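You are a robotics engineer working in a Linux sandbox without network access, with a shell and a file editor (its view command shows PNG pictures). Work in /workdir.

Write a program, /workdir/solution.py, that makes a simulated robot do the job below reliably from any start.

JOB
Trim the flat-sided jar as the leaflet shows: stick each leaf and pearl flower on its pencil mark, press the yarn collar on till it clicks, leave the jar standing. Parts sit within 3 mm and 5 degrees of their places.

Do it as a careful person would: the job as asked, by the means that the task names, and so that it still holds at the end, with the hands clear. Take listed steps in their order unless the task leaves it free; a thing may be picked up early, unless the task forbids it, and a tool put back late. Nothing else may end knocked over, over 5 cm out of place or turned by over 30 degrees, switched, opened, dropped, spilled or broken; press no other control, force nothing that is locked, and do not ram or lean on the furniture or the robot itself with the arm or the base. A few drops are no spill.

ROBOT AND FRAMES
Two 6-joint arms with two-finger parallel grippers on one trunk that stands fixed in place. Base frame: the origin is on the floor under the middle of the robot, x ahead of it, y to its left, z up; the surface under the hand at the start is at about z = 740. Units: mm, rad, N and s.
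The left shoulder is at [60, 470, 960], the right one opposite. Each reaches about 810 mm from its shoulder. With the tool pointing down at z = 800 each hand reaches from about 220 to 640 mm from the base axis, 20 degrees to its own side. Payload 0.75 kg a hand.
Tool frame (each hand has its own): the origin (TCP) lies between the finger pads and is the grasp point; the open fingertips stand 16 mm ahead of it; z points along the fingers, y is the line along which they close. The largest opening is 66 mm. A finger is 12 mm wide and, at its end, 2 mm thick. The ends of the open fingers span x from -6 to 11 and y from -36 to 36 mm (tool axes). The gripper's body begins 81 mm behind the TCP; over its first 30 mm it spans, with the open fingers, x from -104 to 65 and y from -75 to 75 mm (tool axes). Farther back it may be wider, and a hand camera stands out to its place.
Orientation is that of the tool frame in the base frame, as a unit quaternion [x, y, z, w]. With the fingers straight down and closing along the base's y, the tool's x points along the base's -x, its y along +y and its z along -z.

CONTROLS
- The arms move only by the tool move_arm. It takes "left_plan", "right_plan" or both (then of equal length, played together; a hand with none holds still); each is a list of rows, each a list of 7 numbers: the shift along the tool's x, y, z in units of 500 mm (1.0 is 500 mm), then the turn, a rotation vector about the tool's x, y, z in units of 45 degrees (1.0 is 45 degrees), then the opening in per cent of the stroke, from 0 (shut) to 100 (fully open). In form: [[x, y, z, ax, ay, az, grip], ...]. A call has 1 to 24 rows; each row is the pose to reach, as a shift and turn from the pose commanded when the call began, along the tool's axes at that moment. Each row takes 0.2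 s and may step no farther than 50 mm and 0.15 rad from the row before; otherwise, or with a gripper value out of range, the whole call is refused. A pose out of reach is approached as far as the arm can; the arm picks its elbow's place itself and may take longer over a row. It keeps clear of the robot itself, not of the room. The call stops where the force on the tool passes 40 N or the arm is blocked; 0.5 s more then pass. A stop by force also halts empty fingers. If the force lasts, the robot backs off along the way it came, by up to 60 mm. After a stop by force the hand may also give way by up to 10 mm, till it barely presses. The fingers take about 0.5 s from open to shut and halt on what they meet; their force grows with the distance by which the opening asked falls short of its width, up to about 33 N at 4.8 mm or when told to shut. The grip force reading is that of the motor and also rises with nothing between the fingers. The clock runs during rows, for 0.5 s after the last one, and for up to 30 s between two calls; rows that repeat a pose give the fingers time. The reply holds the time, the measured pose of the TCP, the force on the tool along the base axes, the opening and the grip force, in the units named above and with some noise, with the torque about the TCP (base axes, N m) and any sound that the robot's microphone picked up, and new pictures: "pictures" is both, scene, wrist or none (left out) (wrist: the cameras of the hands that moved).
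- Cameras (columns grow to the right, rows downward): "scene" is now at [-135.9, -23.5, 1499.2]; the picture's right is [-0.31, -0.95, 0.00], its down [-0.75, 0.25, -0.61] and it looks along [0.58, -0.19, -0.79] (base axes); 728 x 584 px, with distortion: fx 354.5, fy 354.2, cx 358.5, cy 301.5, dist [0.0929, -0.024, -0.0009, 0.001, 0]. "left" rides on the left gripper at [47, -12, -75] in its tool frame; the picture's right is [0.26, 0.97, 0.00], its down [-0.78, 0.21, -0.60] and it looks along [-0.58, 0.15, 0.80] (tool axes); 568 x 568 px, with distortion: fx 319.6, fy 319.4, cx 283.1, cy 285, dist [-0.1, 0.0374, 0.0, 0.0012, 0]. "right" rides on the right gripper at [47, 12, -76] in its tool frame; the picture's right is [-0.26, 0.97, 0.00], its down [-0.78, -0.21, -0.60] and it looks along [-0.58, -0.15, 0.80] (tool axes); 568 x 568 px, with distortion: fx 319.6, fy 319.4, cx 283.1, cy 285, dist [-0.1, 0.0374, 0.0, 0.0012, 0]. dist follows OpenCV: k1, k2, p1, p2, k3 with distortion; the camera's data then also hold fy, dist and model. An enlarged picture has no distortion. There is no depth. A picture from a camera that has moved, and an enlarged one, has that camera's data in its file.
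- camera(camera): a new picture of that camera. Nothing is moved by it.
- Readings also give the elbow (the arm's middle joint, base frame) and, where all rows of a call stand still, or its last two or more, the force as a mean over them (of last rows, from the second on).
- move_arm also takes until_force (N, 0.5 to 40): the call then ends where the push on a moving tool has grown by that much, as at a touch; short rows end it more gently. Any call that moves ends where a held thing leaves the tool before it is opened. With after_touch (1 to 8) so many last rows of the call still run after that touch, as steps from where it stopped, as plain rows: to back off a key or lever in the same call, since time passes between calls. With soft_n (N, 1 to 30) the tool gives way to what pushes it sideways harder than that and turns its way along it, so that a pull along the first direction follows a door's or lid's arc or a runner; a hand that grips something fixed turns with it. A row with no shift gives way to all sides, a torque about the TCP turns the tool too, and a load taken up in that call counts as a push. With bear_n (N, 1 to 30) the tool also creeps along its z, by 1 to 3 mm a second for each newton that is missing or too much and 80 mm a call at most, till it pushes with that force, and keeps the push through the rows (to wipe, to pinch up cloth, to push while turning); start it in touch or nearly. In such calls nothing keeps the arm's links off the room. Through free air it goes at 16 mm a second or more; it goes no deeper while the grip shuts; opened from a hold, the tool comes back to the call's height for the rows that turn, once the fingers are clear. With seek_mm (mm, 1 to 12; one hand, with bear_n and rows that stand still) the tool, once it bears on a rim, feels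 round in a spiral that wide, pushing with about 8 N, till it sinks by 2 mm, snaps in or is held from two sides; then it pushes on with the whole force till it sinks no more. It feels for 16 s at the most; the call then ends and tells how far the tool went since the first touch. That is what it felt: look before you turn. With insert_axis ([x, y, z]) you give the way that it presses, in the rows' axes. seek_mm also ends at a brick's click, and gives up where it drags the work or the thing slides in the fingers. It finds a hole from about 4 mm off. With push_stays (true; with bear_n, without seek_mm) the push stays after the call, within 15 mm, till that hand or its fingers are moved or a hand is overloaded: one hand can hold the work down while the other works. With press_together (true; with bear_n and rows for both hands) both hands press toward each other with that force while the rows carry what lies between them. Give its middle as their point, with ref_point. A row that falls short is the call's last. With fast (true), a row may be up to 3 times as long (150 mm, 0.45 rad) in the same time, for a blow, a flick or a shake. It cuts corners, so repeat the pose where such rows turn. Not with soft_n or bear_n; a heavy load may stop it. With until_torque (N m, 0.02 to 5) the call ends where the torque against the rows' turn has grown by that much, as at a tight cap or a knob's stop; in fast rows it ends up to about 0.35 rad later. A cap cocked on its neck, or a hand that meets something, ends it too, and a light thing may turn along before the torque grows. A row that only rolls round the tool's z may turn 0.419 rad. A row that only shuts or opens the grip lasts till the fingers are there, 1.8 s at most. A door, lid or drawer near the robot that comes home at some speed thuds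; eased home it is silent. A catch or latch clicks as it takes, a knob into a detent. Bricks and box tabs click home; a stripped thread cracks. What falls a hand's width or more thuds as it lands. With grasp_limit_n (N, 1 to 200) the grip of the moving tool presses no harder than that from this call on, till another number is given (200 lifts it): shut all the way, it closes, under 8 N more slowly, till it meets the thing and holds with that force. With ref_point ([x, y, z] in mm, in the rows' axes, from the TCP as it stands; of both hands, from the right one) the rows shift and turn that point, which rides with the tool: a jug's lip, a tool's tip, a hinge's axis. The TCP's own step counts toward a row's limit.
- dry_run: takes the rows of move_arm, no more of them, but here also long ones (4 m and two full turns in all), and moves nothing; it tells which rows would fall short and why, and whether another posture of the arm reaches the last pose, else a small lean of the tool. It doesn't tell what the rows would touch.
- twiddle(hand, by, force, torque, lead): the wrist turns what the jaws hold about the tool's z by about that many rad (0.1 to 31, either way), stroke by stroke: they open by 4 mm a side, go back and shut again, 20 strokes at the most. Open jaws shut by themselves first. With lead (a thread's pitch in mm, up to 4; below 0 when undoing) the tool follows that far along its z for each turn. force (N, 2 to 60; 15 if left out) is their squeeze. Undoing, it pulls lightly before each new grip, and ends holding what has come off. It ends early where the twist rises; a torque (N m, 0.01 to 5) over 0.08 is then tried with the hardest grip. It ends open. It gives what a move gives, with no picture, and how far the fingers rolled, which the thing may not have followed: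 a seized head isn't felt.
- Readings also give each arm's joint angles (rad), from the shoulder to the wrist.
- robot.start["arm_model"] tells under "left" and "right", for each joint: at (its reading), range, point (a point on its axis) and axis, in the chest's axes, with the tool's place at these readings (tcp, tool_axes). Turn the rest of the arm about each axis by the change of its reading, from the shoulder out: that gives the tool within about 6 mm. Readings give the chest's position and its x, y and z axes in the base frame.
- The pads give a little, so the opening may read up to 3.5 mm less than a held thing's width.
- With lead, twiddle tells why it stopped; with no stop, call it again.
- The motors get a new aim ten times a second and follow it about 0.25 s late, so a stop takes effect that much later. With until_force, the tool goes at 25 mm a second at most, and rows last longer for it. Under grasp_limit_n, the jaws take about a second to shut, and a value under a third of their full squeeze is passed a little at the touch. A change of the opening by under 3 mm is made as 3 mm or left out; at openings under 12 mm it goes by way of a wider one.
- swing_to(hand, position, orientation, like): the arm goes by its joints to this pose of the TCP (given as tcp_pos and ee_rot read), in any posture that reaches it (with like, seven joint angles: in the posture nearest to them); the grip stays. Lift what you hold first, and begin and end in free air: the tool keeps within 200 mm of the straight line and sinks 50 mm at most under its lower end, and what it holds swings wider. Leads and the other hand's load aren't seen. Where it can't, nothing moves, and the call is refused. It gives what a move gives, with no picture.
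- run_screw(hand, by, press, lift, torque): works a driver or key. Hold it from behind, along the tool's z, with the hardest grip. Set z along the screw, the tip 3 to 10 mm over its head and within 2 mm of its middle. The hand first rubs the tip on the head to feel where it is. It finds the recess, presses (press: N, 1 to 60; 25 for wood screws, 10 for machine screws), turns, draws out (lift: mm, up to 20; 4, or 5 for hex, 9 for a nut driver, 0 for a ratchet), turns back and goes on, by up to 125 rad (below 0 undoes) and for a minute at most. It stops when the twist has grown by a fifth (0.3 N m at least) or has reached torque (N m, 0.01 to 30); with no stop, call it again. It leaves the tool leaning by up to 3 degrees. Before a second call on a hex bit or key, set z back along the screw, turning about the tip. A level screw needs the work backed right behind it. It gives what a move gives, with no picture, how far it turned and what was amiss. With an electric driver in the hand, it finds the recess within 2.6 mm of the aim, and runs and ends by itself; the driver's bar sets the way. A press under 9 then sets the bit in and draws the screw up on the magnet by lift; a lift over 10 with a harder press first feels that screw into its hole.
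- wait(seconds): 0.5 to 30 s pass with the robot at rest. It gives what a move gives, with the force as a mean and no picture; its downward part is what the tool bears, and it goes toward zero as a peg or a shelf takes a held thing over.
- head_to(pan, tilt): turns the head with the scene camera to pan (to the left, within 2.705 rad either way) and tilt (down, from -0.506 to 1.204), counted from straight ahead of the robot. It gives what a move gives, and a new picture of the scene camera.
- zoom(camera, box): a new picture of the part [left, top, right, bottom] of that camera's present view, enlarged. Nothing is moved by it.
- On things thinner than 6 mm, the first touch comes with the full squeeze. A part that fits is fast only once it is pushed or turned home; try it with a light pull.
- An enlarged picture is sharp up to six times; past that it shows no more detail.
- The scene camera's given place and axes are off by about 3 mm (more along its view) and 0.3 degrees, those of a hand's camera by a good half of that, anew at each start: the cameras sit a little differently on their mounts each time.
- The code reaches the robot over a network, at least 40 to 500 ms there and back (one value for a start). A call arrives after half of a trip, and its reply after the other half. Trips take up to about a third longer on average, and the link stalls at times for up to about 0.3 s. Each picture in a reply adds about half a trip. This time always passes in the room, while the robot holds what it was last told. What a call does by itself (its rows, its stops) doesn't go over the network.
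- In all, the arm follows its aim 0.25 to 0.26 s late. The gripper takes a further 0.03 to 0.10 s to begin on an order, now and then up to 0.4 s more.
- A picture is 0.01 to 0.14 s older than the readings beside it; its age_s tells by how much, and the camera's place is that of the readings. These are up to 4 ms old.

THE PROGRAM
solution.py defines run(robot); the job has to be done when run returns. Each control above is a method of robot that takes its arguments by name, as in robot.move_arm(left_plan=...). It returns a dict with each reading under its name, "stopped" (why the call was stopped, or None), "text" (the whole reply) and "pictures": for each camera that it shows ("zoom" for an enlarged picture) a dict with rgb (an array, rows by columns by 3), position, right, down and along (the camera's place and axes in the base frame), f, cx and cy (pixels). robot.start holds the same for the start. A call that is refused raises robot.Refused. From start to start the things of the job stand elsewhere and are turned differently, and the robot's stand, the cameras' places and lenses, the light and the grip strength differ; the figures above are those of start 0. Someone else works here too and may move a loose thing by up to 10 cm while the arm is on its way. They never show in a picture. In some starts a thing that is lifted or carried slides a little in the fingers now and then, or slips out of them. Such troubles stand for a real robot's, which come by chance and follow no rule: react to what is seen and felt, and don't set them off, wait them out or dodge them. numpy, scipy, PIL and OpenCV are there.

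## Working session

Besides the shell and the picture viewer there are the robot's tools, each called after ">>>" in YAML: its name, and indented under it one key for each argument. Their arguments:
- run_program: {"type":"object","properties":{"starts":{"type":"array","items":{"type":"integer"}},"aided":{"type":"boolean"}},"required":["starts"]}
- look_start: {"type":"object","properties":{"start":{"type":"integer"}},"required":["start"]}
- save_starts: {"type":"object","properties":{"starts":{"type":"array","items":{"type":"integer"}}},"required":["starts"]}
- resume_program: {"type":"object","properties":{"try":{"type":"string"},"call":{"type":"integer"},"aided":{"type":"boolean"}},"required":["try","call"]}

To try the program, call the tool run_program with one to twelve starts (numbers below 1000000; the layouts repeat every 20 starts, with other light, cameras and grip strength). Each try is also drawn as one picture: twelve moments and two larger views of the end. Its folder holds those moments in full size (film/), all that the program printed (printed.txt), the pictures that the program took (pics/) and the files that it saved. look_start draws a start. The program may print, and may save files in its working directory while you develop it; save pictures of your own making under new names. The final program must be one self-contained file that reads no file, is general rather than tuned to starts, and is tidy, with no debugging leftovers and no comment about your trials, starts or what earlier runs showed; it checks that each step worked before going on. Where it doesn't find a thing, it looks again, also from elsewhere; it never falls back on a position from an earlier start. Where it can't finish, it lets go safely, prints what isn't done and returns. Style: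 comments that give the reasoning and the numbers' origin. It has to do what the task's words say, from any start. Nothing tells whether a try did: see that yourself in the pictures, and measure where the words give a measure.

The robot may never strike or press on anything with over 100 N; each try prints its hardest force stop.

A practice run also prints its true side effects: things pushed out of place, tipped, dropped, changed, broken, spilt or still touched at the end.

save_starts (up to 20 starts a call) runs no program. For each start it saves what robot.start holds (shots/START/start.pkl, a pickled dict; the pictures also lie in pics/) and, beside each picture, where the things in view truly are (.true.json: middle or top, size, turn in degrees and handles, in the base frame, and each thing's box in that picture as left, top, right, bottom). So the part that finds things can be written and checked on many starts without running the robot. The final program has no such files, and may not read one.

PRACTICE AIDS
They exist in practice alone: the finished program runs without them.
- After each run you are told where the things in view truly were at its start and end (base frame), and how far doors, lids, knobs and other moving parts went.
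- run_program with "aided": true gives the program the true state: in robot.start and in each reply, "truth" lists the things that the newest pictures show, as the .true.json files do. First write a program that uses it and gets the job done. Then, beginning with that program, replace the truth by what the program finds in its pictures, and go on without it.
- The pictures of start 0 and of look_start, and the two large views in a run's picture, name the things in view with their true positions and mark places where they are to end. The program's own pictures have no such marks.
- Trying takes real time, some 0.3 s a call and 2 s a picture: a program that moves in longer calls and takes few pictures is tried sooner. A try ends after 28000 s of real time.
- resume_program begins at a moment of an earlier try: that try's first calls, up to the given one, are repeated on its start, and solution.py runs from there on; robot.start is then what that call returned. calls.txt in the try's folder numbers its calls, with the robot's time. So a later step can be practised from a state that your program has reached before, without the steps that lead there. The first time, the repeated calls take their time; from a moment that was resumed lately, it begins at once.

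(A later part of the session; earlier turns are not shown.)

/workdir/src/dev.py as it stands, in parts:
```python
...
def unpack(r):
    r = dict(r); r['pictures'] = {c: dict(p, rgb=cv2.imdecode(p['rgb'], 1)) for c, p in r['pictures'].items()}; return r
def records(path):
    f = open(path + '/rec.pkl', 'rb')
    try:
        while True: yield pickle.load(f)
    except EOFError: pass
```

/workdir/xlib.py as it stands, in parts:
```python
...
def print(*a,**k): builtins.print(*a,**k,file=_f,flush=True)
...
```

```bash
cd /workdir; cat src/d_arm.py src/e_plan.py src/dev.py off.py
```

```text
JOINTS = [0, 1, 3, 4, 5, 6]


class Arm:
    def __init__(self, robot, name):
        self.robot, self.name = robot, name
        start = robot.start
        model = start['arm_model'][name]
        chest = np.array([0, 0, start['chest position'][2]])
        self.zero = np.array(model['at'])[JOINTS]
        self.limits = np.array(model['range'])[JOINTS]
        self.axes = np.array(model['axis'])[JOINTS]
        self.axes /= np.linalg.norm(self.axes, axis=1)[:, None]
        self.points = np.array(model['point'])[JOINTS] + chest
        self.home = pose(Rotation.from_matrix(np.array(model['tool_axes']).T).as_matrix(), model['tcp'] + chest)
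        self.offsets = np.zeros(6)
        self.lag = np.array([[-4.5, -27, -12, -4, -6, -4], [4.5, -5, 4, 4, 4, 4]]) * 1e-3
        self.read(start)
        self.aim = self.q.copy()
        self.grip = 100.0
        self.mount = inv(self.fk(self.q)[0]) @ Picture(start['pictures'][name]).T
        self.lens = Picture(start['pictures'][name])
        self.tilt = np.zeros(3)
        self.marks, self.sights = [], []

    def fk(self, q):
        R, t = np.eye(3), np.zeros(3)
        axes, points = np.empty((6, 3)), np.empty((6, 3))
        for i, (axis, point) in enumerate(zip(self.axes, self.points)):
            axes[i], points[i] = R @ axis, R @ point + t
            R = R @ turn(axis * (q[i] - self.zero[i]))
            t = points[i] - R @ point
        T = pose(R, t) @ self.home
        return T, np.vstack([np.cross(axes, T[:3, 3] - points).T, axes.T])

    def ik(self, T, q):
        """Joint readings near q at which the tool truly is at T, or None."""
        q = q + self.offsets
        weight = np.r_[1, 1, 1, 300, 300, 300]
        for _ in range(40):
            now, J = self.fk(q)
            e, J = gap(now, T) * weight, J * weight[:, None]
            if abs(e).max() < 0.01:
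                q = q - self.offsets
                return q if (q > self.limits[:, 0] + 0.03).all() and (q < self.limits[:, 1] - 0.03).all() else None
            step = np.linalg.solve(J.T @ J + np.eye(6), J.T @ e)
            q = q + step * min(1, 0.4 / max(abs(step).max(), 1e-9))
        return None

    def posture(self, T):
        """The joints for the pose T with the elbow up and the wrist bent down, or None."""
        d = T[:3, 3] - 200 * T[:3, 2] - self.points[1]
        reach = norm(d)
        if reach > 598:
            return None
        bend = np.arccos(reach / 606)
        mirror = self.axes[0, 2]
        q = np.array([mirror * np.arctan2(d[1], d[0]), 1.385 - bend - np.arcsin(d[2] / reach), 2 * bend + 0.195, 0, 0, 0])
        wrist = Rotation.from_matrix(self.fk(q)[0][:3, :3].T @ T[:3, :3])
        q[3:] = wrist.as_euler('ZYZ') * [mirror, 1, mirror]
        return self.ik(T, q)

    def read(self, reply):
        self.reply = reply
        said = pose(Rotation.from_quat(reply[self.name + '_ee_rot']).as_matrix(), reply[self.name + '_tcp_pos'])
        q = np.array(reply[self.name + '_joint angles'])[JOINTS]
        T, J = self.fk(q)
        weight = np.r_[10, 10, 10, 1500, 1500, 1500]
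        self.q = q + np.linalg.lstsq(np.vstack([J * weight[:, None], 1000 * np.eye(6)]),
                                     np.r_[gap(T, said) * weight, np.zeros(6)], rcond=None)[0]
        self.opening = reply[self.name + '_grip_width']
        self.force = np.array(reply[self.name + '_ft_force'])

    @property
    def tool(self):
        return self.fk(self.q + self.offsets)[0]

    def camera_at(self, tool):
        return tool @ self.mount @ pose(turn(self.tilt))

    def look(self, box=None):
        if box is None:
            picture = Picture(self.robot.camera(camera=self.name)['pictures'][self.name])
        else:
            picture = Picture(self.robot.zoom(camera=self.name, box=[int(b) for b in box])['pictures']['zoom'])
        picture.q = self.q.copy()
        picture.T = self.camera_at(self.tool)
        return picture

    def send(self, aims, **options):
        while len(aims):
            part, aims = aims[:24], aims[24:]
            back = inv(self.fk(self.aim)[0])
            rows = []
            for aim in part:
                step = back @ self.fk(aim)[0]
                rows.append([*map(float, np.r_[step[:3, 3] / 500, rotvec(step[:3, :3]) / (np.pi / 4)]), self.grip])
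            self.read(self.robot.move_arm(**{self.name + '_plan': rows}, **options))
            self.aim = part[-1].copy()
            if self.reply['stopped']:
                return False
        return True

    def solve(self, poses, q):
        qs = [q]
        for T in poses:
            q = self.ik(T, q)
            if q is None:
                return None
            qs.append(q)
        return np.array(qs)

    def follow(self, qs, **options):
        lag, aims = self.aim - self.q, []
        for step, q in zip(np.diff(qs, axis=0), qs[1:]):
            if len(qs) <= 5:
                step = qs[-1] - qs[0]
            lag = np.where(step > 4e-4, self.lag[1], np.where(step < -4e-4, self.lag[0], lag))
            aims.append(q + lag)
        return self.send(aims, **options)

    def move(self, T, step=25, **options):
        start = self.tool
        d = gap(start, T)
        n = int(np.ceil(max(norm(d[:3]) / step, norm(d[3:]) / 0.09, 1)))
        qs = self.solve([between(start, T, (i + 1) / n) for i in range(n)], self.q)
        if qs is None:
            raise ValueError('out of reach')
        return self.follow(qs, **options)

    def settle(self, T, within=0.6, tries=6):
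        """Small moves till the readings agree with T; each one teaches how far the joints lag."""
        for _ in range(tries):
            miss = gap(self.tool, T)
            if norm(miss[:3]) < within and norm(miss[3:]) < 0.012:
                return True
            before = self.q
            wanted = self.ik(T, before) - before
            self.move(T, step=5)
            for i in np.flatnonzero(abs(wanted) > 4e-4):
                way = np.sign(wanted[i])
                stuck = (self.q[i] - before[i]) * way < 7e-4
                self.lag[int(way > 0), i] = self.aim[i] - self.q[i] + way * 1e-3 * stuck
        return False

    def swing(self, T, like=None):
        q = self.posture(T) if like is None else self.ik(T, like)
        T = self.fk(q)[0]
        self.read(self.robot.swing_to(hand=self.name, position=T[:3, 3].tolist(),
                                      orientation=Rotation.from_matrix(T[:3, :3]).as_quat().tolist(),
                                      like=np.insert(q, 2, 0).tolist()))
        self.aim = q

    def jaws(self, opening, **options):
        self.grip = float(np.clip(opening / 0.655, 0, 100))
        return self.send([self.aim] * 2, **options)

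    def new_landmark(self, T, spread):
        """A thing at rest: its pose and how unsure its x, y, z (mm) and heading (rad) are."""
        self.marks.append(dict(prior=T, spread=np.array(spread, float), x=np.zeros(4)))
        return len(self.marks) - 1

    def landmark(self, k):
        mark = self.marks[k]
        return pose(turn([0, 0, mark['x'][3]]) @ mark['prior'][:3, :3], mark['prior'][:3, 3] + mark['x'][:3])

    def sight(self, k, picture, seen, covariance):
        """Takes in that the picture shows landmark k at the pose `seen`, and calibrates the arm anew."""
        _, J = self.fk(picture.q + self.offsets)
        lever = np.eye(6)
        lever[:3, 3:] = -skew(seen[:3, 3] - self.fk(picture.q + self.offsets)[0][:3, 3])
        play = lever @ J * 0.001
        whiten = np.linalg.inv(np.linalg.cholesky(covariance + play @ play.T))
        relative = inv(picture.T) @ seen
        self.sights.append((k, picture.q, relative, whiten))
        self.calibrate()
        picture.T = self.camera_at(self.fk(picture.q + self.offsets)[0])
        return picture.T @ relative

    def calibrate(self):
        spread = np.r_[[0.03] * 6, [0.006] * 3, np.concatenate([m['spread'] for m in self.marks])]
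        for _ in range(3):
            x = np.r_[self.offsets, self.tilt, np.concatenate([m['x'] for m in self.marks])]
            rows, misses = [np.diag(1 / spread)], [x / spread]
            for k, q, relative, whiten in self.sights:
                tool, J = self.fk(q + self.offsets)
                camera = self.camera_at(tool)
                seen = camera @ relative
                H = np.zeros((6, len(x)))
                H[:, :6] = np.vstack([J[:3] - skew(seen[:3, 3] - tool[:3, 3]) @ J[3:], J[3:]])
                H[:, 6:9] = np.vstack([-skew(seen[:3, 3] - camera[:3, 3]) @ camera[:3, :3], camera[:3, :3]])
                H[[0, 1, 2, 5], 9 + 4 * k + np.arange(4)] = -1
                miss = whiten @ gap(self.landmark(k), seen)
                trust = 1 if _ == 0 and q is self.sights[-1][1] else 1 / np.sqrt(1 + miss @ miss / 30)
                rows.append(trust * whiten @ H)
                misses.append(trust * miss)
            x = x - np.linalg.lstsq(np.vstack(rows), np.concatenate(misses), rcond=None)[0]
            self.offsets, self.tilt = x[:6], x[6:9]
            for mark, part in zip(self.marks, x[9:].reshape(-1, 4)):
                mark['x'] = part


NECK = np.array([0, 121.0, -25])
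BODY = np.array([(u, v, w) for u in (-38, 0, 38) for v in (0, 36, 73, 110) for w in (0, -50)]
                + [(u, 129, w) for u, w in ((-21, -25), (21, -25), (0, -4), (0, -46))], float)
PAD = np.array([2.7, 0, 6])


def neck_grip(lean, around=0):
    """The tool in the jar's frame: `lean` degrees off the jar's axis, `around` degrees from the marked side."""
    R = rot_y(around) @ rot_x(lean - 90) @ np.array([[0, -1.0, 0], [-1, 0, 0], [0, 0, -1]])
    a = np.radians(lean)
    return pose(R, np.array([0, 114.5 + 6 * np.sin(a) + 10 * np.cos(a), -25]) - R @ PAD)


def jar_path(start, end, clearance, tip_first):
    """Poses that lift the jar, turn it about its neck, carry it and set it down."""
    def split(T):
        return apply(T, NECK)[:2], heading(T), np.degrees(np.arctan2(T[2, 1], T[2, 2]))

    (a, yaw0, tip0), (b, yaw1, tip1) = split(start), split(end)
    yaw1 = yaw0 + wrap(yaw1 - yaw0)
    n = int(max(norm(b - a) / 15, (abs(yaw1 - yaw0) + abs(tip1 - tip0)) / 5, 4))
    poses = []
    for f in np.linspace(0, 1, n + 1):
        g = f ** tip_first if tip_first >= 1 else 1 - (1 - f) ** (1 / tip_first)
        h = 2 * f - g
        R = rot_z(yaw0 + (yaw1 - yaw0) * h) @ rot_x(tip0 + (tip1 - tip0) * g)
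        lowest = ((BODY - NECK) @ R.T)[:, 2].min()
        poses.append(pose(R, np.r_[a + (b - a) * f, TABLE + clearance - lowest] - R @ NECK))
    return poses


def view(point, R, distance):
    """The tool's pose from which the camera sees the point just over the fingertips."""
    return pose(R, point - R @ [47 - 0.25 * distance, 0, distance - 75])


import builtins, pickle
np.set_printoptions(precision=2, suppress=True, linewidth=200)
_f = open('dbg.txt', 'w')
def dbg(*a, **k): builtins.print(*a, **k, file=_f, flush=True)
def truth(r, name): return [t for t in r['truth'] if name in t['name']]
def show(a, t=''):
    T = a.tool; r = a.reply
    dbg(t, r['clock'], T[:3, 3], np.degrees(rotvec(T[:3, :3] @ DOWN.T)), 'F', a.force, 'M', r[a.name+'_ft_torque'], 'g', a.opening, r[a.name + '_grip_force'], 'c-q', np.round((a.aim - a.q) * 1000, 1), r['stopped'] or '', [l for l in r['text'].split('\n') if 'ound' in l or 'click' in l])
def szoom(robot, P, w=50):
    s = Picture(robot.start['pictures']['scene']) if 'scene' in robot.start['pictures'] else SCENE
    m = s.project(np.array(P, float))
    return robot.zoom(camera='scene', box=[int(m[0] - w), int(m[1] - w * .8), int(m[0] + w), int(m[1] + w * .8)])
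class Rec:
    """records every reply; replays the first n of an earlier record"""
    def __init__(s, robot, replay=None, n=0):
        s.robot = robot; s.Refused = getattr(robot, 'Refused', RuntimeError); s.old = []
        s.out = open('rec.pkl', 'wb'); s.n = 0
        if replay:
            f = open(replay + '/rec.pkl', 'rb')
            try:
                while len(s.old) <= n: s.old.append(pickle.load(f))
            except EOFError: pass
            first = s.old.pop(0); s.start = unpack(first[2]); pickle.dump(first, s.out)
        else:
            s.start = robot.start; pickle.dump(('start', {}, pack(s.start)), s.out)
    def __getattr__(s, name):
        def call(**k):
            s.n += 1
            if s.old:
                item = s.old.pop(0)
                if item[0] != name: raise RuntimeError(f'replay diverged at {s.n}: {item[0]} vs {name}')
                pickle.dump(item, s.out); s.out.flush()
                if item[2] is None: raise s.Refused('replayed')
                return unpack(item[2])
            try: r = getattr(s.robot, name)(**k)
            except s.Refused as e:
                dbg('REFUSED', name, e); pickle.dump((name, k, None), s.out); raise
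            pickle.dump((name, k, pack(r)), s.out); s.out.flush()
            return r
        return call
def pack(r):
    r = dict(r); r['pictures'] = {c: dict(p, rgb=cv2.imencode('.png', np.asarray(p['rgb']))[1]) for c, p in (r.get('pictures') or {}).items()}; return r
def unpack(r):
    r = dict(r); r['pictures'] = {c: dict(p, rgb=cv2.imdecode(p['rgb'], 1)) for c, p in r['pictures'].items()}; return r
def records(path):
    f = open(path + '/rec.pkl', 'rb')
    try:
        while True: yield pickle.load(f)
    except EOFError: pass
import glob,sys,os
for f in sorted(glob.glob('/workdir/src/[a-w]_*.py')): exec(open(f).read())
exec(open('/workdir/src/dev.py').read().replace("open('dbg.txt', 'w')","sys.stdout"))
import json,time
class R: pass
def load(n):
    r=R(); r.start=pickle.load(open(f'/workdir/shots/{n}/start.pkl','rb'))
    th={}
    for c in('scene','left','right'):
        for t in json.load(open(f'/workdir/shots/{n}/pics/000_{c}.true.json'))['things']: th[(t['name'],tuple(t['centre']))]=t
    return r,list(th.values())
```

```bash
cd /workdir; cat src/x2.py src/x4.py; cat starts.txt | head -70
```

```text
def calibrate_fingers(a):
    views=[]
    for w in (66,20):
        a.jaws(w); views.append((a.look([134,70,434,370]),a.opening))
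    old=a.mount; a.mount,ok=fit_mount(views,a.mount); d=inv(old)@a.mount
    dbg('mount',d[:3,3],np.degrees(rotvec(d[:3,:3])),ok); a.jaws(66)
def see_face(a,k,which=range(7),reach=25):
    g=a.landmark(k); p=zoom_on(a,apply(g,BODY),reach*.4); T,hits,cov=fit_marks(p,g,which,reach)
    lever=np.eye(6); lever[:3,3:]=skew(T[:3,:3]@FACE_MIDDLE); cov=lever@cov@lever.T
    before=gap(g@pose(p=FACE_MIDDLE),T@pose(p=FACE_MIDDLE))
    if hits.sum()>10*len(which): T=a.sight(k,p,T,cov)
    dbg('face',hits,'before',before[:3],np.degrees(before[3:]),'sd',np.sqrt(np.diag(cov))*[1,1,1,57,57,57],'off',np.degrees(a.offsets),a.marks[k]['x'])
    return T

def zoom_on(a,pts,pad=0):
    a.lens.T=a.camera_at(a.tool); uv=a.lens.project(pts); lo,hi=uv.min(0),uv.max(0)
    half=np.clip((hi-lo).max()/2+pad*320/norm(pts.mean(0)-a.lens.T[:3,3]),48,283); c=np.clip((lo+hi)/2,half,567-half)
    return a.look([*(c-half),*(c+half)])
TIP=np.array([3.5,0,16])
def hand(p,az): 
    R=rot_z(az)@DOWN; return pose(R,np.array(p)-R@TIP)
def go(a,T,t='',**k):
    a.move(T); ok=a.settle(T,**k); dbg(t,a.robot.n,'miss',gap(a.tool,T)*[1,1,1,57,57,57],ok)
def run(robot):
    robot=Rec(robot)
    L,Rr=Arm(robot,'left'),Arm(robot,'right')
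    L.swing(pose(DOWN,[300,400,1000])); Rr.swing(pose(DOWN,[300,-500,1000]))
    r=robot.camera(camera='scene'); t=truth(r,'sided')[0]; J=standing(*t['centre'][:2],t['yaw'])
    leaves=truth(r,'glitter'); flowers=truth(r,'pearl')
    a=Rr
    k=a.new_landmark(J,[.3,.3,.3,.01])
    first=True
    for az,lean in((30,35),(0,50),(60,35)):
        a.swing(view(apply(J,FACE_MIDDLE),rot_z(az)@rot_y(-lean)@DOWN,230))
        see_face(a,k,reach=45 if first else 20); first=False
    a.swing(pose(rot_z(40)@DOWN,[430,-120,950]))
    calibrate_fingers(a); a.calibrate(); dbg(np.degrees(a.offsets),a.marks[k]['x'])
    J=a.landmark(k); G=neck_grip(0,20)
    a.move(J@G@shift(0,0,-40)); go(a,J@G,'neck',within=1.5)
    a.jaws(0); G=inv(J)@a.tool
    J2=standing(425,-95,45); P=jar_path(J,J2,15,1)
    a.move(P[0]@G,step=6); a.follow(a.solve([p@G for p in P[1:]],a.q))
    a.move(shift(0,0,-2)@J2@G,step=5); a.jaws(66); a.move(shift(0,0,90)@a.tool)
    k=a.new_landmark(J2,[5,5,.3,.05])
    a.move(view(apply(J2,FACE_MIDDLE),rot_z(125)@rot_y(-45)@DOWN,200)); see_face(a,k)
    J=a.landmark(k); G=neck_grip(70)
    a.move(J@G@shift(0,0,-50)); go(a,J@G,'neck',within=1.5)
    a.jaws(0); G=inv(J)@a.tool
    J3=J@shift(0,0,-50)@pose(rot_x(-90))@shift(0,0,50); dbg(J3)
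    P=jar_path(J,J3,15,1)
    a.move(P[0]@G,step=6); a.follow(a.solve([p@G for p in P[1:]],a.q))
    a.move(shift(0,0,-1)@J3@G,step=5); show(a,'down'); a.jaws(56); show(a,'open'); a.move(shift(20,-30,80)@a.tool); a.jaws(66)
    a.swing(pose(DOWN,[300,-500,1000]))
    r=szoom(robot,apply(J3,FACE_MIDDLE)); t=truth(r,'sided')[0]; dbg(t)
    J=lying(*(np.array(t['centre'])-rot_z(t['yaw'])@[0,64.5,0])[:2],t['yaw'])
    for a,parts,az0 in((L,leaves,-55),(Rr,flowers,55)):
        k=a.new_landmark(J,[.5,.5,.3,.01]); first=True
        for az,lean,dist in((0,20,250),(50,25,200),(-50,25,200),(0,12,150)):
            a.swing(view(apply(J,FACE_MIDDLE),rot_z(az0)@rot_y(-lean)@rot_z(az)@DOWN,dist))
            see_face(a,k,reach=45 if first else 20); first=False
        if a is L:
            a.move(shift(0,60,50)@a.tool); calibrate_fingers(a); a.calibrate(); dbg(np.degrees(a.offsets),a.marks[k]['x'])
        a.move(shift(0,0,60)@a.tool)
        for i,t in enumerate(parts):
            m=i+(0 if a is L else 3); dbg('PART',m,robot.n,t)
            az=t['yaw'] if a is L else t['yaw']+144
            c=np.array([*t['centre'][:2],771.2])
            a.jaws(30); a.move(hand(c+[0,0,90],az)); a.look(); a.move(hand(c+[0,0,25],az)); a.look([134,20,434,320]); go(a,hand(c,az),'pick'); a.look([184,90,384,290])
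            a.jaws(0,grasp_limit_n=12); show(a,'shut'); G=inv(pose(rot_z(az),[*c[:2],770]))@a.tool; a.look([184,90,384,290])
            a.move(shift(0,0,70)@a.tool,step=10); show(a,'lifted'); a.look([184,90,384,290])
            M=a.landmark(k)@mark_pose(m)@pose(rot_z(-90 if a is L else 0))
            if m in(2,6): M=M@shift(0,5,0) if m==2 else M@shift(8,0,0)
            a.move(shift(0,0,45)@M@G); see_face(a,k,range(m,7),10)
            M=a.landmark(k)@mark_pose(m)@pose(rot_z(-90 if a is L else 0))
            if m in(2,6): M=M@shift(0,5,0) if m==2 else M@shift(8,0,0)
            go(a,shift(0,0,2)@M@G,'hover'); a.look([184,90,384,290])
            if m not in(1,4):
                for d in ((0,-1.5) if m==3 else (0,-2,-4,-7,-10,-14)):
                    a.send([a.ik(shift(0,0,d)@M@G,a.q)+a.lag[1]*[0,1,1,0,0,0]]); show(a,f'press {d} z={gap(M@G,a.tool)[:3]}')
                a.look([184,90,384,290])
                if m==5:
                    for d in(0,5,10,15,25):
                        a.move(shift(0,0,d)@M@G); show(a,f'pull {d} z={gap(M@G,a.tool)[:3]}')
                    szoom(robot,M[:3,3]); a.look([184,90,384,290])
                a.move(M@G)
            a.jaws(a.opening+6); show(a,'open'); a.move(shift(0,0,30)@a.tool,step=8); r=robot.zoom(camera=a.name,box=[134,20,434,320]); dbg(truth(r,'glitter' if a is L else 'pearl'),M[:3,3],heading(M))
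            if m==4:
                a.jaws(0); go(a,shift(0,0,8)@M@G,'over')
                for d in (4,2,0,-3,-6,-10):
                    a.send([a.ik(shift(0,0,d)@M@G,a.q)+a.lag[1]*[0,1,1,0,0,0]]); show(a,f'press {d} z={gap(M@G,a.tool)[:3]}')
                a.move(shift(0,0,30)@M@G,step=8); a.look([134,20,434,320])
            a.move(shift(0,0,40)@a.tool)
        a.jaws(66,grasp_limit_n=200)
        if a is L: a.swing(pose(DOWN,[300,400,1000]))
    a.move(view(apply(J,FACE_MIDDLE),rot_z(90)@DOWN,170)); zoom_on(a,apply(J,BODY))
    J=a.landmark(k); G=neck_grip(75)
    a.move(shift(20,-20,60)@J@G); a.jaws(58); go(a,J@G,'neck',within=1.5); a.look()
    a.jaws(0); show(a,'shut'); G=inv(J)@a.tool
    J2=standing(400,-50,45); P=jar_path(J,J2,15,1)
    a.move(P[0]@G,step=6); a.follow(a.solve([p@G for p in P[1:]],a.q)); a.look()
    a.move(shift(0,0,-2)@J2@G,step=5); a.jaws(66); a.move(a.tool@shift(0,0,-80)); r=robot.camera(camera='right'); dbg(r['truth'])
def calibrate_fingers(a):
    views=[]
    for w in (66,20):
        a.jaws(w); views.append((a.look([134,70,434,370]),a.opening))
    old=a.mount; a.mount,ok=fit_mount(views,a.mount); d=inv(old)@a.mount
    dbg('mount',d[:3,3],np.degrees(rotvec(d[:3,:3])),ok); a.jaws(66)
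def see_face(a,k,which=range(7),reach=25):
    g=a.landmark(k); p=zoom_on(a,apply(g,BODY),reach*.4); T,hits,cov=fit_marks(p,g,which,reach)
    lever=np.eye(6); lever[:3,3:]=skew(T[:3,:3]@FACE_MIDDLE); cov=lever@cov@lever.T
    before=gap(g@pose(p=FACE_MIDDLE),T@pose(p=FACE_MIDDLE))
    if hits.sum()>10*len(which): T=a.sight(k,p,T,cov)
    dbg('face',hits,'before',before[:3],np.degrees(before[3:]),'sd',np.sqrt(np.diag(cov))*[1,1,1,57,57,57],'off',np.degrees(a.offsets),a.marks[k]['x'])
    return T

def zoom_on(a,pts,pad=0):
    a.lens.T=a.camera_at(a.tool); uv=a.lens.project(pts); lo,hi=uv.min(0),uv.max(0)
    half=np.clip((hi-lo).max()/2+pad*320/norm(pts.mean(0)-a.lens.T[:3,3]),48,283); c=np.clip((lo+hi)/2,half,567-half)
    return a.look([*(c-half),*(c+half)])
TIP=np.array([3.5,0,16])
def hand(p,az): 
    R=rot_z(az)@DOWN; return pose(R,np.array(p)-R@TIP)
def go(a,T,t='',**k):
    a.move(T); ok=a.settle(T,**k); dbg(t,a.robot.n,'miss',gap(a.tool,T)*[1,1,1,57,57,57],ok)
def run(robot):
    robot=Rec(robot,'/workdir/runs/012_start0',334)
    L,Rr=Arm(robot,'left'),Arm(robot,'right')
    L.swing(pose(DOWN,[300,400,1000])); Rr.swing(pose(DOWN,[300,-500,1000]))
    r=robot.camera(camera='scene'); t=truth(r,'sided')[0]; J=standing(*t['centre'][:2],t['yaw'])
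    leaves=truth(r,'glitter'); flowers=truth(r,'pearl')
    a=Rr
    k=a.new_landmark(J,[.3,.3,.3,.01])
    first=True
    for az,lean in((30,35),(0,50),(60,35)):
        a.swing(view(apply(J,FACE_MIDDLE),rot_z(az)@rot_y(-lean)@DOWN,230))
        see_face(a,k,reach=45 if first else 20); first=False
    a.swing(pose(rot_z(40)@DOWN,[430,-120,950]))
    calibrate_fingers(a); a.calibrate(); dbg(np.degrees(a.offsets),a.marks[k]['x'])
    J=a.landmark(k); G=neck_grip(0,20)
    a.move(J@G@shift(0,0,-40)); go(a,J@G,'neck',within=1.5)
    a.jaws(0); G=inv(J)@a.tool
    J2=standing(425,-95,45); P=jar_path(J,J2,15,1)
    a.move(P[0]@G,step=6); a.follow(a.solve([p@G for p in P[1:]],a.q))
    a.move(shift(0,0,-2)@J2@G,step=5); a.jaws(66); a.move(shift(0,0,90)@a.tool)
    k=a.new_landmark(J2,[5,5,.3,.05])
    a.move(view(apply(J2,FACE_MIDDLE),rot_z(125)@rot_y(-45)@DOWN,200)); see_face(a,k)
    J=a.landmark(k); G=neck_grip(70)
    a.move(J@G@shift(0,0,-50)); go(a,J@G,'neck',within=1.5)
    a.jaws(0); G=inv(J)@a.tool
    J3=J@shift(0,0,-50)@pose(rot_x(-90))@shift(0,0,50); dbg(J3)
    P=jar_path(J,J3,15,1)
    a.move(P[0]@G,step=6); a.follow(a.solve([p@G for p in P[1:]],a.q))
    a.move(shift(0,0,-1)@J3@G,step=5); show(a,'down'); a.jaws(56); show(a,'open'); a.move(shift(20,-30,80)@a.tool); a.jaws(66)
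    a.swing(pose(DOWN,[300,-500,1000]))
    r=szoom(robot,apply(J3,FACE_MIDDLE)); t=truth(r,'sided')[0]; dbg(t)
    J=lying(*(np.array(t['centre'])-rot_z(t['yaw'])@[0,64.5,0])[:2],t['yaw'])
    for a,parts,az0 in((L,leaves,-55),(Rr,flowers,55)):
        k=a.new_landmark(J,[.5,.5,.3,.01]); first=True
        for az,lean,dist in((0,20,250),(50,25,200),(-50,25,200),(0,12,150)):
            a.swing(view(apply(J,FACE_MIDDLE),rot_z(az0)@rot_y(-lean)@rot_z(az)@DOWN,dist))
            see_face(a,k,reach=45 if first else 20); first=False
        if a is L:
            a.move(shift(0,60,50)@a.tool); calibrate_fingers(a); a.calibrate(); dbg(np.degrees(a.offsets),a.marks[k]['x'])
        a.move(shift(0,0,60)@a.tool)
        for i,t in enumerate(parts):
            m=i+(0 if a is L else 3); dbg('PART',m,robot.n,t)
            az=t['yaw'] if a is L else t['yaw']+144
            c=np.array([*t['centre'][:2],771.2])
            a.jaws(30); a.move(hand(c+[0,0,90],az)); a.look(); a.move(hand(c+[0,0,25],az)); a.look([134,20,434,320]); go(a,hand(c,az),'pick'); a.look([184,90,384,290])
            a.jaws(0,grasp_limit_n=12); show(a,'shut'); G=inv(pose(rot_z(az),[*c[:2],770]))@a.tool; a.look([184,90,384,290])
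            a.move(shift(0,0,70)@a.tool,step=10); show(a,'lifted'); a.look([184,90,384,290])
            M=a.landmark(k)@mark_pose(m)@pose(rot_z(-90 if a is L else 0))
            if m in(2,6): M=M@shift(0,5,0) if m==2 else M@shift(8,0,0)
            a.move(shift(0,0,45)@M@G); see_face(a,k,range(m,7),10)
            M=a.landmark(k)@mark_pose(m)@pose(rot_z(-90 if a is L else 0))
            if m in(2,6): M=M@shift(0,5,0) if m==2 else M@shift(8,0,0)
            go(a,shift(0,0,2)@M@G,'hover'); a.look([184,90,384,290])
            if m not in(1,4):
                for d in ((0,-1.5) if m==3 else (0,-2,-4,-7,-10,-14)):
                    a.send([a.ik(shift(0,0,d)@M@G,a.q)+a.lag[1]*[0,1,1,0,0,0]]); show(a,f'press {d} z={gap(M@G,a.tool)[:3]}')
                a.look([184,90,384,290])
                if m==5:
                    for d in(0,5,10,15,25):
                        a.move(shift(0,0,d)@M@G); show(a,f'pull {d} z={gap(M@G,a.tool)[:3]}')
                    szoom(robot,M[:3,3]); a.look([184,90,384,290])
                a.move(M@G)
            a.jaws(a.opening+6); show(a,'open'); a.move(shift(0,0,30)@a.tool,step=8); r=robot.zoom(camera=a.name,box=[134,20,434,320]); dbg(truth(r,'glitter' if a is L else 'pearl'),M[:3,3],heading(M))
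            if m==4:
                a.jaws(0); go(a,shift(0,0,8)@M@G,'over')
                for d in (4,2,0,-3,-6,-10):
                    a.send([a.ik(shift(0,0,d)@M@G,a.q)+a.lag[1]*[0,1,1,0,0,0]]); show(a,f'press {d} z={gap(M@G,a.tool)[:3]}')
                a.move(shift(0,0,30)@M@G,step=8); a.look([134,20,434,320])
            a.move(shift(0,0,40)@a.tool)
        a.jaws(66,grasp_limit_n=200)
        if a is L: a.swing(pose(DOWN,[300,400,1000]))
    a.move(view(apply(J,FACE_MIDDLE),rot_z(90)@DOWN,170)); zoom_on(a,apply(J,BODY))
    dbg('LIVE',robot.n)
    rng=np.random.default_rng(0); D=np.array([-12,-25,-15,-15,15,-15])*1e-3; bias=np.array([2,-5,0,2,-3,2])*1e-3
    a.move(hand([350,-30,830],45))
    for i in range(0):
        T=hand(np.array([350,-30,820])+rng.uniform(-15,15,3)*[1,1,.3],45+rng.uniform(-10,10)) if i%2==0 else T
        q=a.ik(T,a.q); pre=q+bias+D+(a.lag[0]-a.lag[1])*[1,1,1,1,0,1]*.7
        a.send([(a.aim+pre)/2,pre,pre,q+bias+D*.6,q+bias+D*.25,q+bias]); dbg(i,gap(a.tool,T)*[1,1,1,57,57,57],np.round((a.aim-a.q)*1e3,1))
        bias+=.6*(q-a.q)
    a.jaws(0)
    parts=[(337,-46,794,-23,0,1),(347,-29,794,-44,4,.6),(368,-18,794,-65,12,2),(366,-71,796,45,1,4),(385,-93,796,45,8,.6),(412,-59,796,45,12,2)]
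    for x,y,z,az,F,t in parts:
        T=hand([x,y,z],az if az>0 else az+90); a.move(shift(0,0,20)@T)
        q=a.ik(shift(0,0,-.7)@T,a.q); pre=q+bias+D+(a.lag[0]-a.lag[1])*[1,1,1,1,0,1]*.7
        a.send([pre,pre,q+bias+D*.6,q+bias+D*.25,q+bias]); dbg('touch',gap(T,a.tool)[:3],a.force)
        Jz=-a.fk(a.q)[1][2]/1000; push=F*Jz*np.array([0,1/265,1/227,0,0,0]); base=a.aim.copy()
        a.send([base+push/2]+[base+push]*max(1,int(t/.2)-2)); dbg('press',F,t,gap(T,a.tool)[:3],a.force,a.reply.get('heard'))
        a.send([base,pre,pre]); a.move(shift(0,0,20)@T)
    r=robot.camera(camera='scene'); dbg([(t['name'][:9],t['centre'],t['yaw']) for t in r['truth']])
    J=lying(364+45.6,-47-45.6,46); G=shift(0,1.7,0)@neck_grip(70)
    a.move(shift(0,0,30)@a.tool); a.move(J@G@shift(0,0,-45)); a.jaws(64); go(a,J@G,'neck',within=1.5,tries=3); a.look()
    a.jaws(0); show(a,'shut'); G=inv(J)@a.tool
    J2=standing(400,-60,45); P=jar_path(J,J2,18,1)
    a.move(P[0]@G,step=6); a.follow(a.solve([p@G for p in P[1:]],a.q)); r=robot.camera(camera='right'); dbg([(t['name'][:9],t['centre'],t['tilt']) for t in r['truth']])
    robot.camera(camera='scene'); a.move(a.tool@shift(0,0,-1)); szoom(robot,apply(J2,FACE_MIDDLE))
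--- 0 [338.5, 99.2, 1001.8] [288.2, -205.1, 1113.3] [-0.318, 0.911] [0.0, -0.1, 959.9] [-135.9  -23.5 1499.2]
    flat-sided jar [455.0, -100.0, 804.0] [76.0, 50.0, 129.0] -90.0 0 [740.0, 869.0]
    glitter leaf [326.0, 132.0, 772.0] [28.0, 11.0, 4.0] -92.0 0 [770.0, 774.0]
    glitter leaf [391.0, 130.0, 772.0] [28.0, 11.0, 4.0] -92.0 0 [770.0, 774.0]
    glitter leaf [456.0, 128.0, 772.0] [28.0, 11.0, 4.0] -92.0 0 [770.0, 774.0]
    large pearl flower [409.0, -325.0, 773.0] [16.0, 15.0, 6.0] -80.0 0 [770.0, 776.0]
    large pearl flower [423.0, -399.0, 773.0] [16.0, 15.0, 6.0] -63.0 0 [770.0, 776.0]
    large pearl flower [483.0, -312.0, 773.0] [16.0, 15.0, 6.0] -46.0 0 [770.0, 776.0]
    large pearl flower [497.0, -386.0, 773.0] [16.0, 15.0, 6.0] -29.0 0 [770.0, 776.0]
    yarn collar [468.0, 189.0, 766.0] [51.0, 51.0, 16.0] -77.0 0 [758.0, 773.0]
    leaf board [392.0, 165.0, 755.0] [200.0, 240.0, 30.0] -92.0 0 [740.0, 770.0]
    jar leaflet [710.0, 5.0, 873.0] [420.0, 193.0, 265.0] -78.0 0 [740.0, 1005.0]
    flower board [462.0, -362.0, 755.0] [200.0, 240.0, 30.0] -80.0 0 [740.0, 770.0]
--- 1 [287.1, 29.6, 1064.4] [359.6, -212.8, 1060.8] [-0.017, 1.045] [0.0, -0.0, 960.0] [-1.4020e+02 -1.3000e+00  1.4897e+03]
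    flat-sided jar [455.0, -100.0, 804.0] [76.0, 50.0, 129.0] -90.0 0 [740.0, 869.0]
    glitter leaf [330.0, 141.0, 772.0] [28.0, 11.0, 4.0] -86.0 0 [770.0, 774.0]
    glitter leaf [395.0, 146.0, 772.0] [28.0, 11.0, 4.0] -86.0 0 [770.0, 774.0]
    glitter leaf [460.0, 150.0, 772.0] [28.0, 11.0, 4.0] -86.0 0 [770.0, 774.0]
    large pearl flower [344.0, -278.0, 773.0] [16.0, 15.0, 6.0] -87.0 0 [770.0, 776.0]
    large pearl flower [348.0, -353.0, 773.0] [16.0, 15.0, 6.0] -70.0 0 [770.0, 776.0]
    large pearl flower [419.0, -273.0, 773.0] [16.0, 15.0, 6.0] -53.0 0 [770.0, 776.0]
    large pearl flower [423.0, -348.0, 773.0] [16.0, 15.0, 6.0] -36.0 0 [770.0, 776.0]
    yarn collar [271.0, 103.0, 762.0] [51.0, 51.0, 16.0] -8.0 41 [737.0, 787.0]
    flower board [391.0, -320.0, 755.0] [200.0, 240.0, 30.0] -87.0 0 [740.0, 770.0]
    leaf board [393.0, 181.0, 755.0] [200.0, 240.0, 30.0] -86.0 0 [740.0, 770.0]
    jar leaflet [702.0, -119.0, 873.0] [420.0, 193.0, 265.0] -86.0 0 [740.0, 1005.0]
--- 2 [321.7, 146.2, 1059.4] [326.0, -135.1, 1002.6] [-0.093, 1.018] [0.1, 0.0, 960.0] [-138.8   -6.4 1491.6]
    flat-sided jar [505.0, -50.0, 804.0] [76.0, 50.0, 129.0] -90.0 0 [740.0, 869.0]
    glitter leaf [401.0, 195.0, 772.0] [28.0, 11.0, 4.0] -79.0 0 [770.0, 774.0]
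    glitter leaf [465.0, 208.0, 772.0] [28.0, 11.0, 4.0] -79.0 0 [770.0, 774.0]
    glitter leaf [529.0, 220.0, 772.0] [28.0, 11.0, 4.0] -79.0 0 [770.0, 774.0]
    large pearl flower [426.0, -208.0, 773.0] [16.0, 15.0, 6.0] -101.0 0 [770.0, 776.0]
    large pearl flower [413.0, -282.0, 773.0] [16.0, 15.0, 6.0] -84.0 0 [770.0, 776.0]
    large pearl flower [500.0, -222.0, 773.0] [16.0, 15.0, 6.0] -67.0 0 [770.0, 776.0]
    large pearl flower [486.0, -295.0, 773.0] [16.0, 15.0, 6.0] -50.0 0 [770.0, 776.0]
    yarn collar [343.0, 281.0, 766.0] [51.0, 51.0, 16.0] -163.0 0 [758.0, 773.0]
    flower board [462.0, -260.0, 755.0] [200.0, 240.0, 30.0] -101.0 0 [740.0, 770.0]
    leaf board [458.0, 242.0, 755.0] [200.0, 240.0, 30.0] -79.0 0 [740.0, 770.0]
--- 3 [336.4, 104.2, 1033.3] [260.4, -125.0, 1072.3] [-0.047, 0.972] [-0.1, 0.1, 960.2] [-135.8   -3.3 1494.7]
    flat-sided jar [505.0, -50.0, 804.0] [76.0, 50.0, 129.0] -90.0 0 [740.0, 869.0]
    glitter leaf [387.0, 212.0, 772.0] [28.0, 11.0, 4.0] -89.0 0 [770.0, 774.0]
    glitter leaf [452.0, 214.0, 772.0] [28.0, 11.0, 4.0] -89.0 0 [770.0, 774.0]
    glitter leaf [517.0, 215.0, 772.0] [28.0, 11.0, 4.0] -89.0 0 [770.0, 774.0]
    large pearl flower [430.0, -302.0, 773.0] [16.0, 15.0, 6.0] -74.0 0 [770.0, 776.0]
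    large pearl flower [502.0, -282.0, 773.0] [16.0, 15.0, 6.0] -40.0 0 [770.0, 776.0]
    large pearl flower [522.0, -354.0, 773.0] [16.0, 15.0, 6.0] -23.0 0 [770.0, 776.0]
    yarn collar [515.0, 284.0, 766.0] [51.0, 51.0, 16.0] 114.0 0 [758.0, 773.0]
    leaf board [451.0, 249.0, 755.0] [200.0, 240.0, 30.0] -89.0 0 [740.0, 770.0]
    flower board [485.0, -333.0, 755.0] [200.0, 240.0, 30.0] -74.0 0 [740.0, 770.0]
--- 4 [326.2, 134.8, 1002.6] [316.4, -157.7, 1084.7] [0.024, 0.918] [-0.2, 0.1, 960.1] [-132.5    1.9 1498.7]
    flat-sided jar [505.0, -50.0, 804.0] [76.0, 50.0, 129.0] -90.0 0 [740.0, 869.0]
    glitter leaf [396.0, 196.0, 772.0] [28.0, 11.0, 4.0] -98.0 0 [770.0, 774.0]
    glitter leaf [461.0, 188.0, 772.0] [28.0, 11.0, 4.0] -98.0 0 [770.0, 774.0]
    glitter leaf [525.0, 179.0, 772.0] [28.0, 11.0, 4.0] -98.0 0 [770.0, 774.0]
    large pearl flower [461.0, -256.0, 773.0] [16.0, 15.0, 6.0] -88.0 0 [770.0, 776.0]
    large pearl flower [536.0, -254.0, 773.0] [16.0, 15.0, 6.0] -54.0 0 [770.0, 776.0]
    large pearl flower [539.0, -328.0, 773.0] [16.0, 15.0, 6.0] -37.0 0 [770.0, 776.0]
    yarn collar [555.0, 254.0, 766.0] [51.0, 51.0, 16.0] 118.0 0 [758.0, 773.0]
    leaf board [466.0, 222.0, 755.0] [200.0, 240.0, 30.0] -98.0 0 [740.0, 770.0]
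    flower board [508.0, -299.0, 755.0] [200.0, 240.0, 30.0] -88.0 0 [740.0, 770.0]
--- 5 [346.9, 62.1, 1000.9] [330.4, -256.4, 1110.1] [-0.248, 0.988] [0.1, -0.2, 960.0] [-138.8  -17.4 1493.6]
    flat-sided jar [505.0, -150.0, 804.0] [76.0, 50.0, 129.0] -90.0 0 [740.0, 869.0]
    glitter leaf [391.0, 131.0, 772.0] [28.0, 11.0, 4.0] -106.0 0 [770.0, 774.0]
    glitter leaf [453.0, 113.0, 772.0] [28.0, 11.0, 4.0] -106.0 0 [770.0, 774.0]
    glitter leaf [516.0, 95.0, 772.0] [28.0, 11.0, 4.0] -106.0 0 [770.0, 774.0]
    large pearl flower [440.0, -368.0, 773.0] [16.0, 15.0, 6.0] -91.0 0 [770.0, 776.0]
    large pearl flower [438.0, -443.0, 773.0] [16.0, 15.0, 6.0] -74.0 0 [770.0, 776.0]
    large pearl flower [515.0, -370.0, 773.0] [16.0, 15.0, 6.0] -57.0 0 [770.0, 776.0]
    large pearl flower [513.0, -445.0, 773.0] [16.0, 15.0, 6.0] -40.0 0 [770.0, 776.0]
    yarn collar [534.0, 222.0, 766.0] [51.0, 51.0, 16.0] -15.0 0 [758.0, 773.0]
```

View /workdir/start0/pics/000_scene.png

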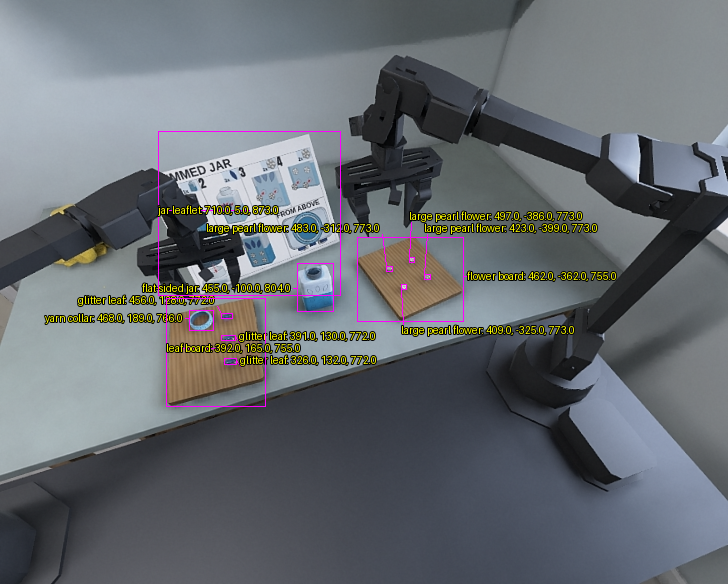

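```bash
cd /workdir; cat > t.py <<'E'
from off import *
for i,(n,k,r) in enumerate(records('runs/012_start0')):
    if r and r['pictures']:
        print(i,n,k.get('camera'),k.get('box'),[round(x) for x in r.get((k.get('camera') or 'left')+'_tcp_pos',[])] ,end=' | ')
E
python3 t.py; ls runs/012_start0/pics | head -100 | tr '\n' ' '
```

```text
0 start None None [338, 99, 1002] | 3 camera scene None [] | 5 zoom right [176, 81, 407, 312] [] | 7 zoom right [195, 74, 409, 289] [] | 9 zoom right [147, 83, 375, 310] [] | 12 zoom right [134, 70, 434, 370] [] | 14 zoom right [134, 70, 434, 370] [] | 27 zoom right [165, 58, 417, 310] [] | 40 zoom scene [250, 283, 350, 363] [] | 42 zoom left [166, 20, 397, 251] [] | 44 zoom left [170, 0, 426, 255] [] | 46 zoom left [143, 0, 396, 253] [] | 48 zoom left [117, 0, 476, 359] [] | 51 zoom left [134, 70, 434, 370] [] | 53 zoom left [134, 70, 434, 370] [] | 58 camera left None [] | 60 zoom left [134, 20, 434, 320] [] | 68 zoom left [184, 90, 384, 290] [] | 70 zoom left [184, 90, 384, 290] [] | 72 zoom left [184, 90, 384, 290] [] | 74 zoom left [153, 63, 438, 347] [] | 82 zoom left [184, 90, 384, 290] [] | 89 zoom left [184, 90, 384, 290] [] | 93 zoom left [134, 20, 434, 320] [] | 97 camera left None [] | 99 zoom left [134, 20, 434, 320] [] | 107 zoom left [184, 90, 384, 290] [] | 109 zoom left [184, 90, 384, 290] [] | 111 zoom left [184, 90, 384, 290] [] | 113 zoom left [139, 50, 439, 350] [] | 121 zoom left [184, 90, 384, 290] [] | 124 zoom left [134, 20, 434, 320] [] | 128 camera left None [] | 130 zoom left [134, 20, 434, 320] [] | 138 zoom left [184, 90, 384, 290] [] | 140 zoom left [184, 90, 384, 290] [] | 142 zoom left [184, 90, 384, 290] [] | 144 zoom left [80, 37, 377, 334] [] | 152 zoom left [184, 90, 384, 290] [] | 159 zoom left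 [184, 90, 384, 290] [] | 163 zoom left [134, 20, 434, 320] [] | 168 zoom right [184, 43, 403, 262] [] | 170 zoom right [151, 0, 405, 254] [] | 172 zoom right [146, 0, 409, 262] [] | 174 zoom right [110, 0, 448, 338] [] | 178 camera right None [] | 180 zoom right [134, 20, 434, 320] [] | 188 zoom right [184, 90, 384, 290] [] | 190 zoom right [184, 90, 384, 290] [] | 192 zoom right [184, 90, 384, 290] [] | 194 zoom right [148, 42, 467, 361] [] | 200 zoom right [184, 90, 384, 290] [] | 203 zoom right [184, 90, 384, 290] [] | 207 zoom right [134, 20, 434, 320] [] | 211 camera right None [] | 213 zoom right [134, 20, 434, 320] [] | 217 zoom right [184, 90, 384, 290] [] | 219 zoom right [184, 90, 384, 290] [] | 221 zoom right [184, 90, 384, 290] [] | 223 zoom right [111, 0, 482, 370] [] | 226 zoom right [184, 90, 384, 290] [] | 229 zoom right [134, 20, 434, 320] [] | 245 zoom right [134, 20, 434, 320] [] | 249 camera right None [] | 251 zoom right [134, 20, 434, 320] [] | 259 zoom right [184, 90, 384, 290] [] | 261 zoom right [184, 90, 384, 290] [] | 263 zoom right [184, 90, 384, 290] [] | 265 zoom right [210, 14, 532, 337] [] | 273 zoom right [184, 90, 384, 290] [] | 280 zoom right [184, 90, 384, 290] [] | 286 zoom scene [268, 273, 368, 353] [] | 287 zoom right [184, 90, 384, 290] [] | 291 zoom right [134, 20, 434, 320] [] | 295 camera right None [] | 297 zoom right [134, 20, 434, 320] [] | 305 zoom right [184, 90, 384, 290] [] | 307 zoom right [184, 90, 384, 290] [] | 309 zoom right [184, 90, 384, 290] [] | 311 zoom right [158, 0, 555, 397] [] | 319 zoom right [184, 90, 384, 290] [] | 326 zoom right [184, 90, 384, 290] [] | 330 zoom right [134, 20, 434, 320] [] | 334 zoom right [151, 13, 403, 265] [] | 344 camera right None [] | 000_left.json 000_left.png 000_right.json 000_right.png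 000_scene.json 000_scene.png 003_scene.json 003_scene.png 005_zoom.json 005_zoom.png 007_zoom.json 007_zoom.png 010_zoom.json 010_zoom.png 013_zoom.json 013_zoom.png 015_zoom.json 015_zoom.png 032_zoom.json 032_zoom.png 049_zoom.json 049_zoom.png 051_zoom.json 051_zoom.png 053_zoom.json 053_zoom.png 056_zoom.json 056_zoom.png 058_zoom.json 058_zoom.png 061_zoom.json 061_zoom.png 064_zoom.json 064_zoom.png 070_left.json 070_left.png 072_zoom.json 072_zoom.png 081_zoom.json 081_zoom.png 084_zoom.json 084_zoom.png 086_zoom.json 086_zoom.png 089_zoom.json 089_zoom.png 098_zoom.json 098_zoom.png 106_zoom.json 106_zoom.png 110_zoom.json 110_zoom.png 115_left.json 115_left.png 117_zoom.json 117_zoom.png 126_zoom.json 126_zoom.png 129_zoom.json 129_zoom.png 131_zoom.json 131_zoom.png 133_zoom.json 133_zoom.png 142_zoom.json 142_zoom.png 146_zoom.json 146_zoom.png 150_left.json 150_left.png 152_zoom.json 152_zoom.png 161_zoom.json 161_zoom.png 163_zoom.json 163_zoom.png 166_zoom.json 166_zoom.png 168_zoom.json 168_zoom.png 177_zoom.json 177_zoom.png 184_zoom.json 184_zoom.png 188_zoom.json 188_zoom.png 194_zoom.json 194_zoom.png 196_zoom.json 196_zoom.png 199_zoom.json 199_zoom.png 201_zoom.json 201_zoom.png 205_right.json 205_right.png 207_zoom.json 207_zoom.png 216_zoom.json 216_zoom.png 
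```

```bash
cd /workdir; cat > t.py <<'E'
from off import *
want=[58,60,68,72,74,82,93,163,178,180,188,192,194,200,245,330]
ims=[]
for i,(n,k,r) in enumerate(records('runs/012_start0')):
    if i in want:
        r=unpack(r); p=list(r['pictures'].values())[0]; ims.append(cv2.resize(p['rgb'],(400,400),interpolation=cv2.INTER_AREA)); print(p['rgb'].shape,end='')
cv2.imwrite('pics/m.png',np.vstack([np.hstack(ims[i:i+4]) for i in range(0,16,4)])[...,::-1])
E
python3 t.py
```

```text
(568, 568, 3)(568, 568, 3)(568, 568, 3)(568, 568, 3)(568, 568, 3)(568, 568, 3)(568, 568, 3)(568, 568, 3)(568, 568, 3)(568, 568, 3)(568, 568, 3)(568, 568, 3)(568, 568, 3)(568, 568, 3)(568, 568, 3)(568, 568, 3)
```

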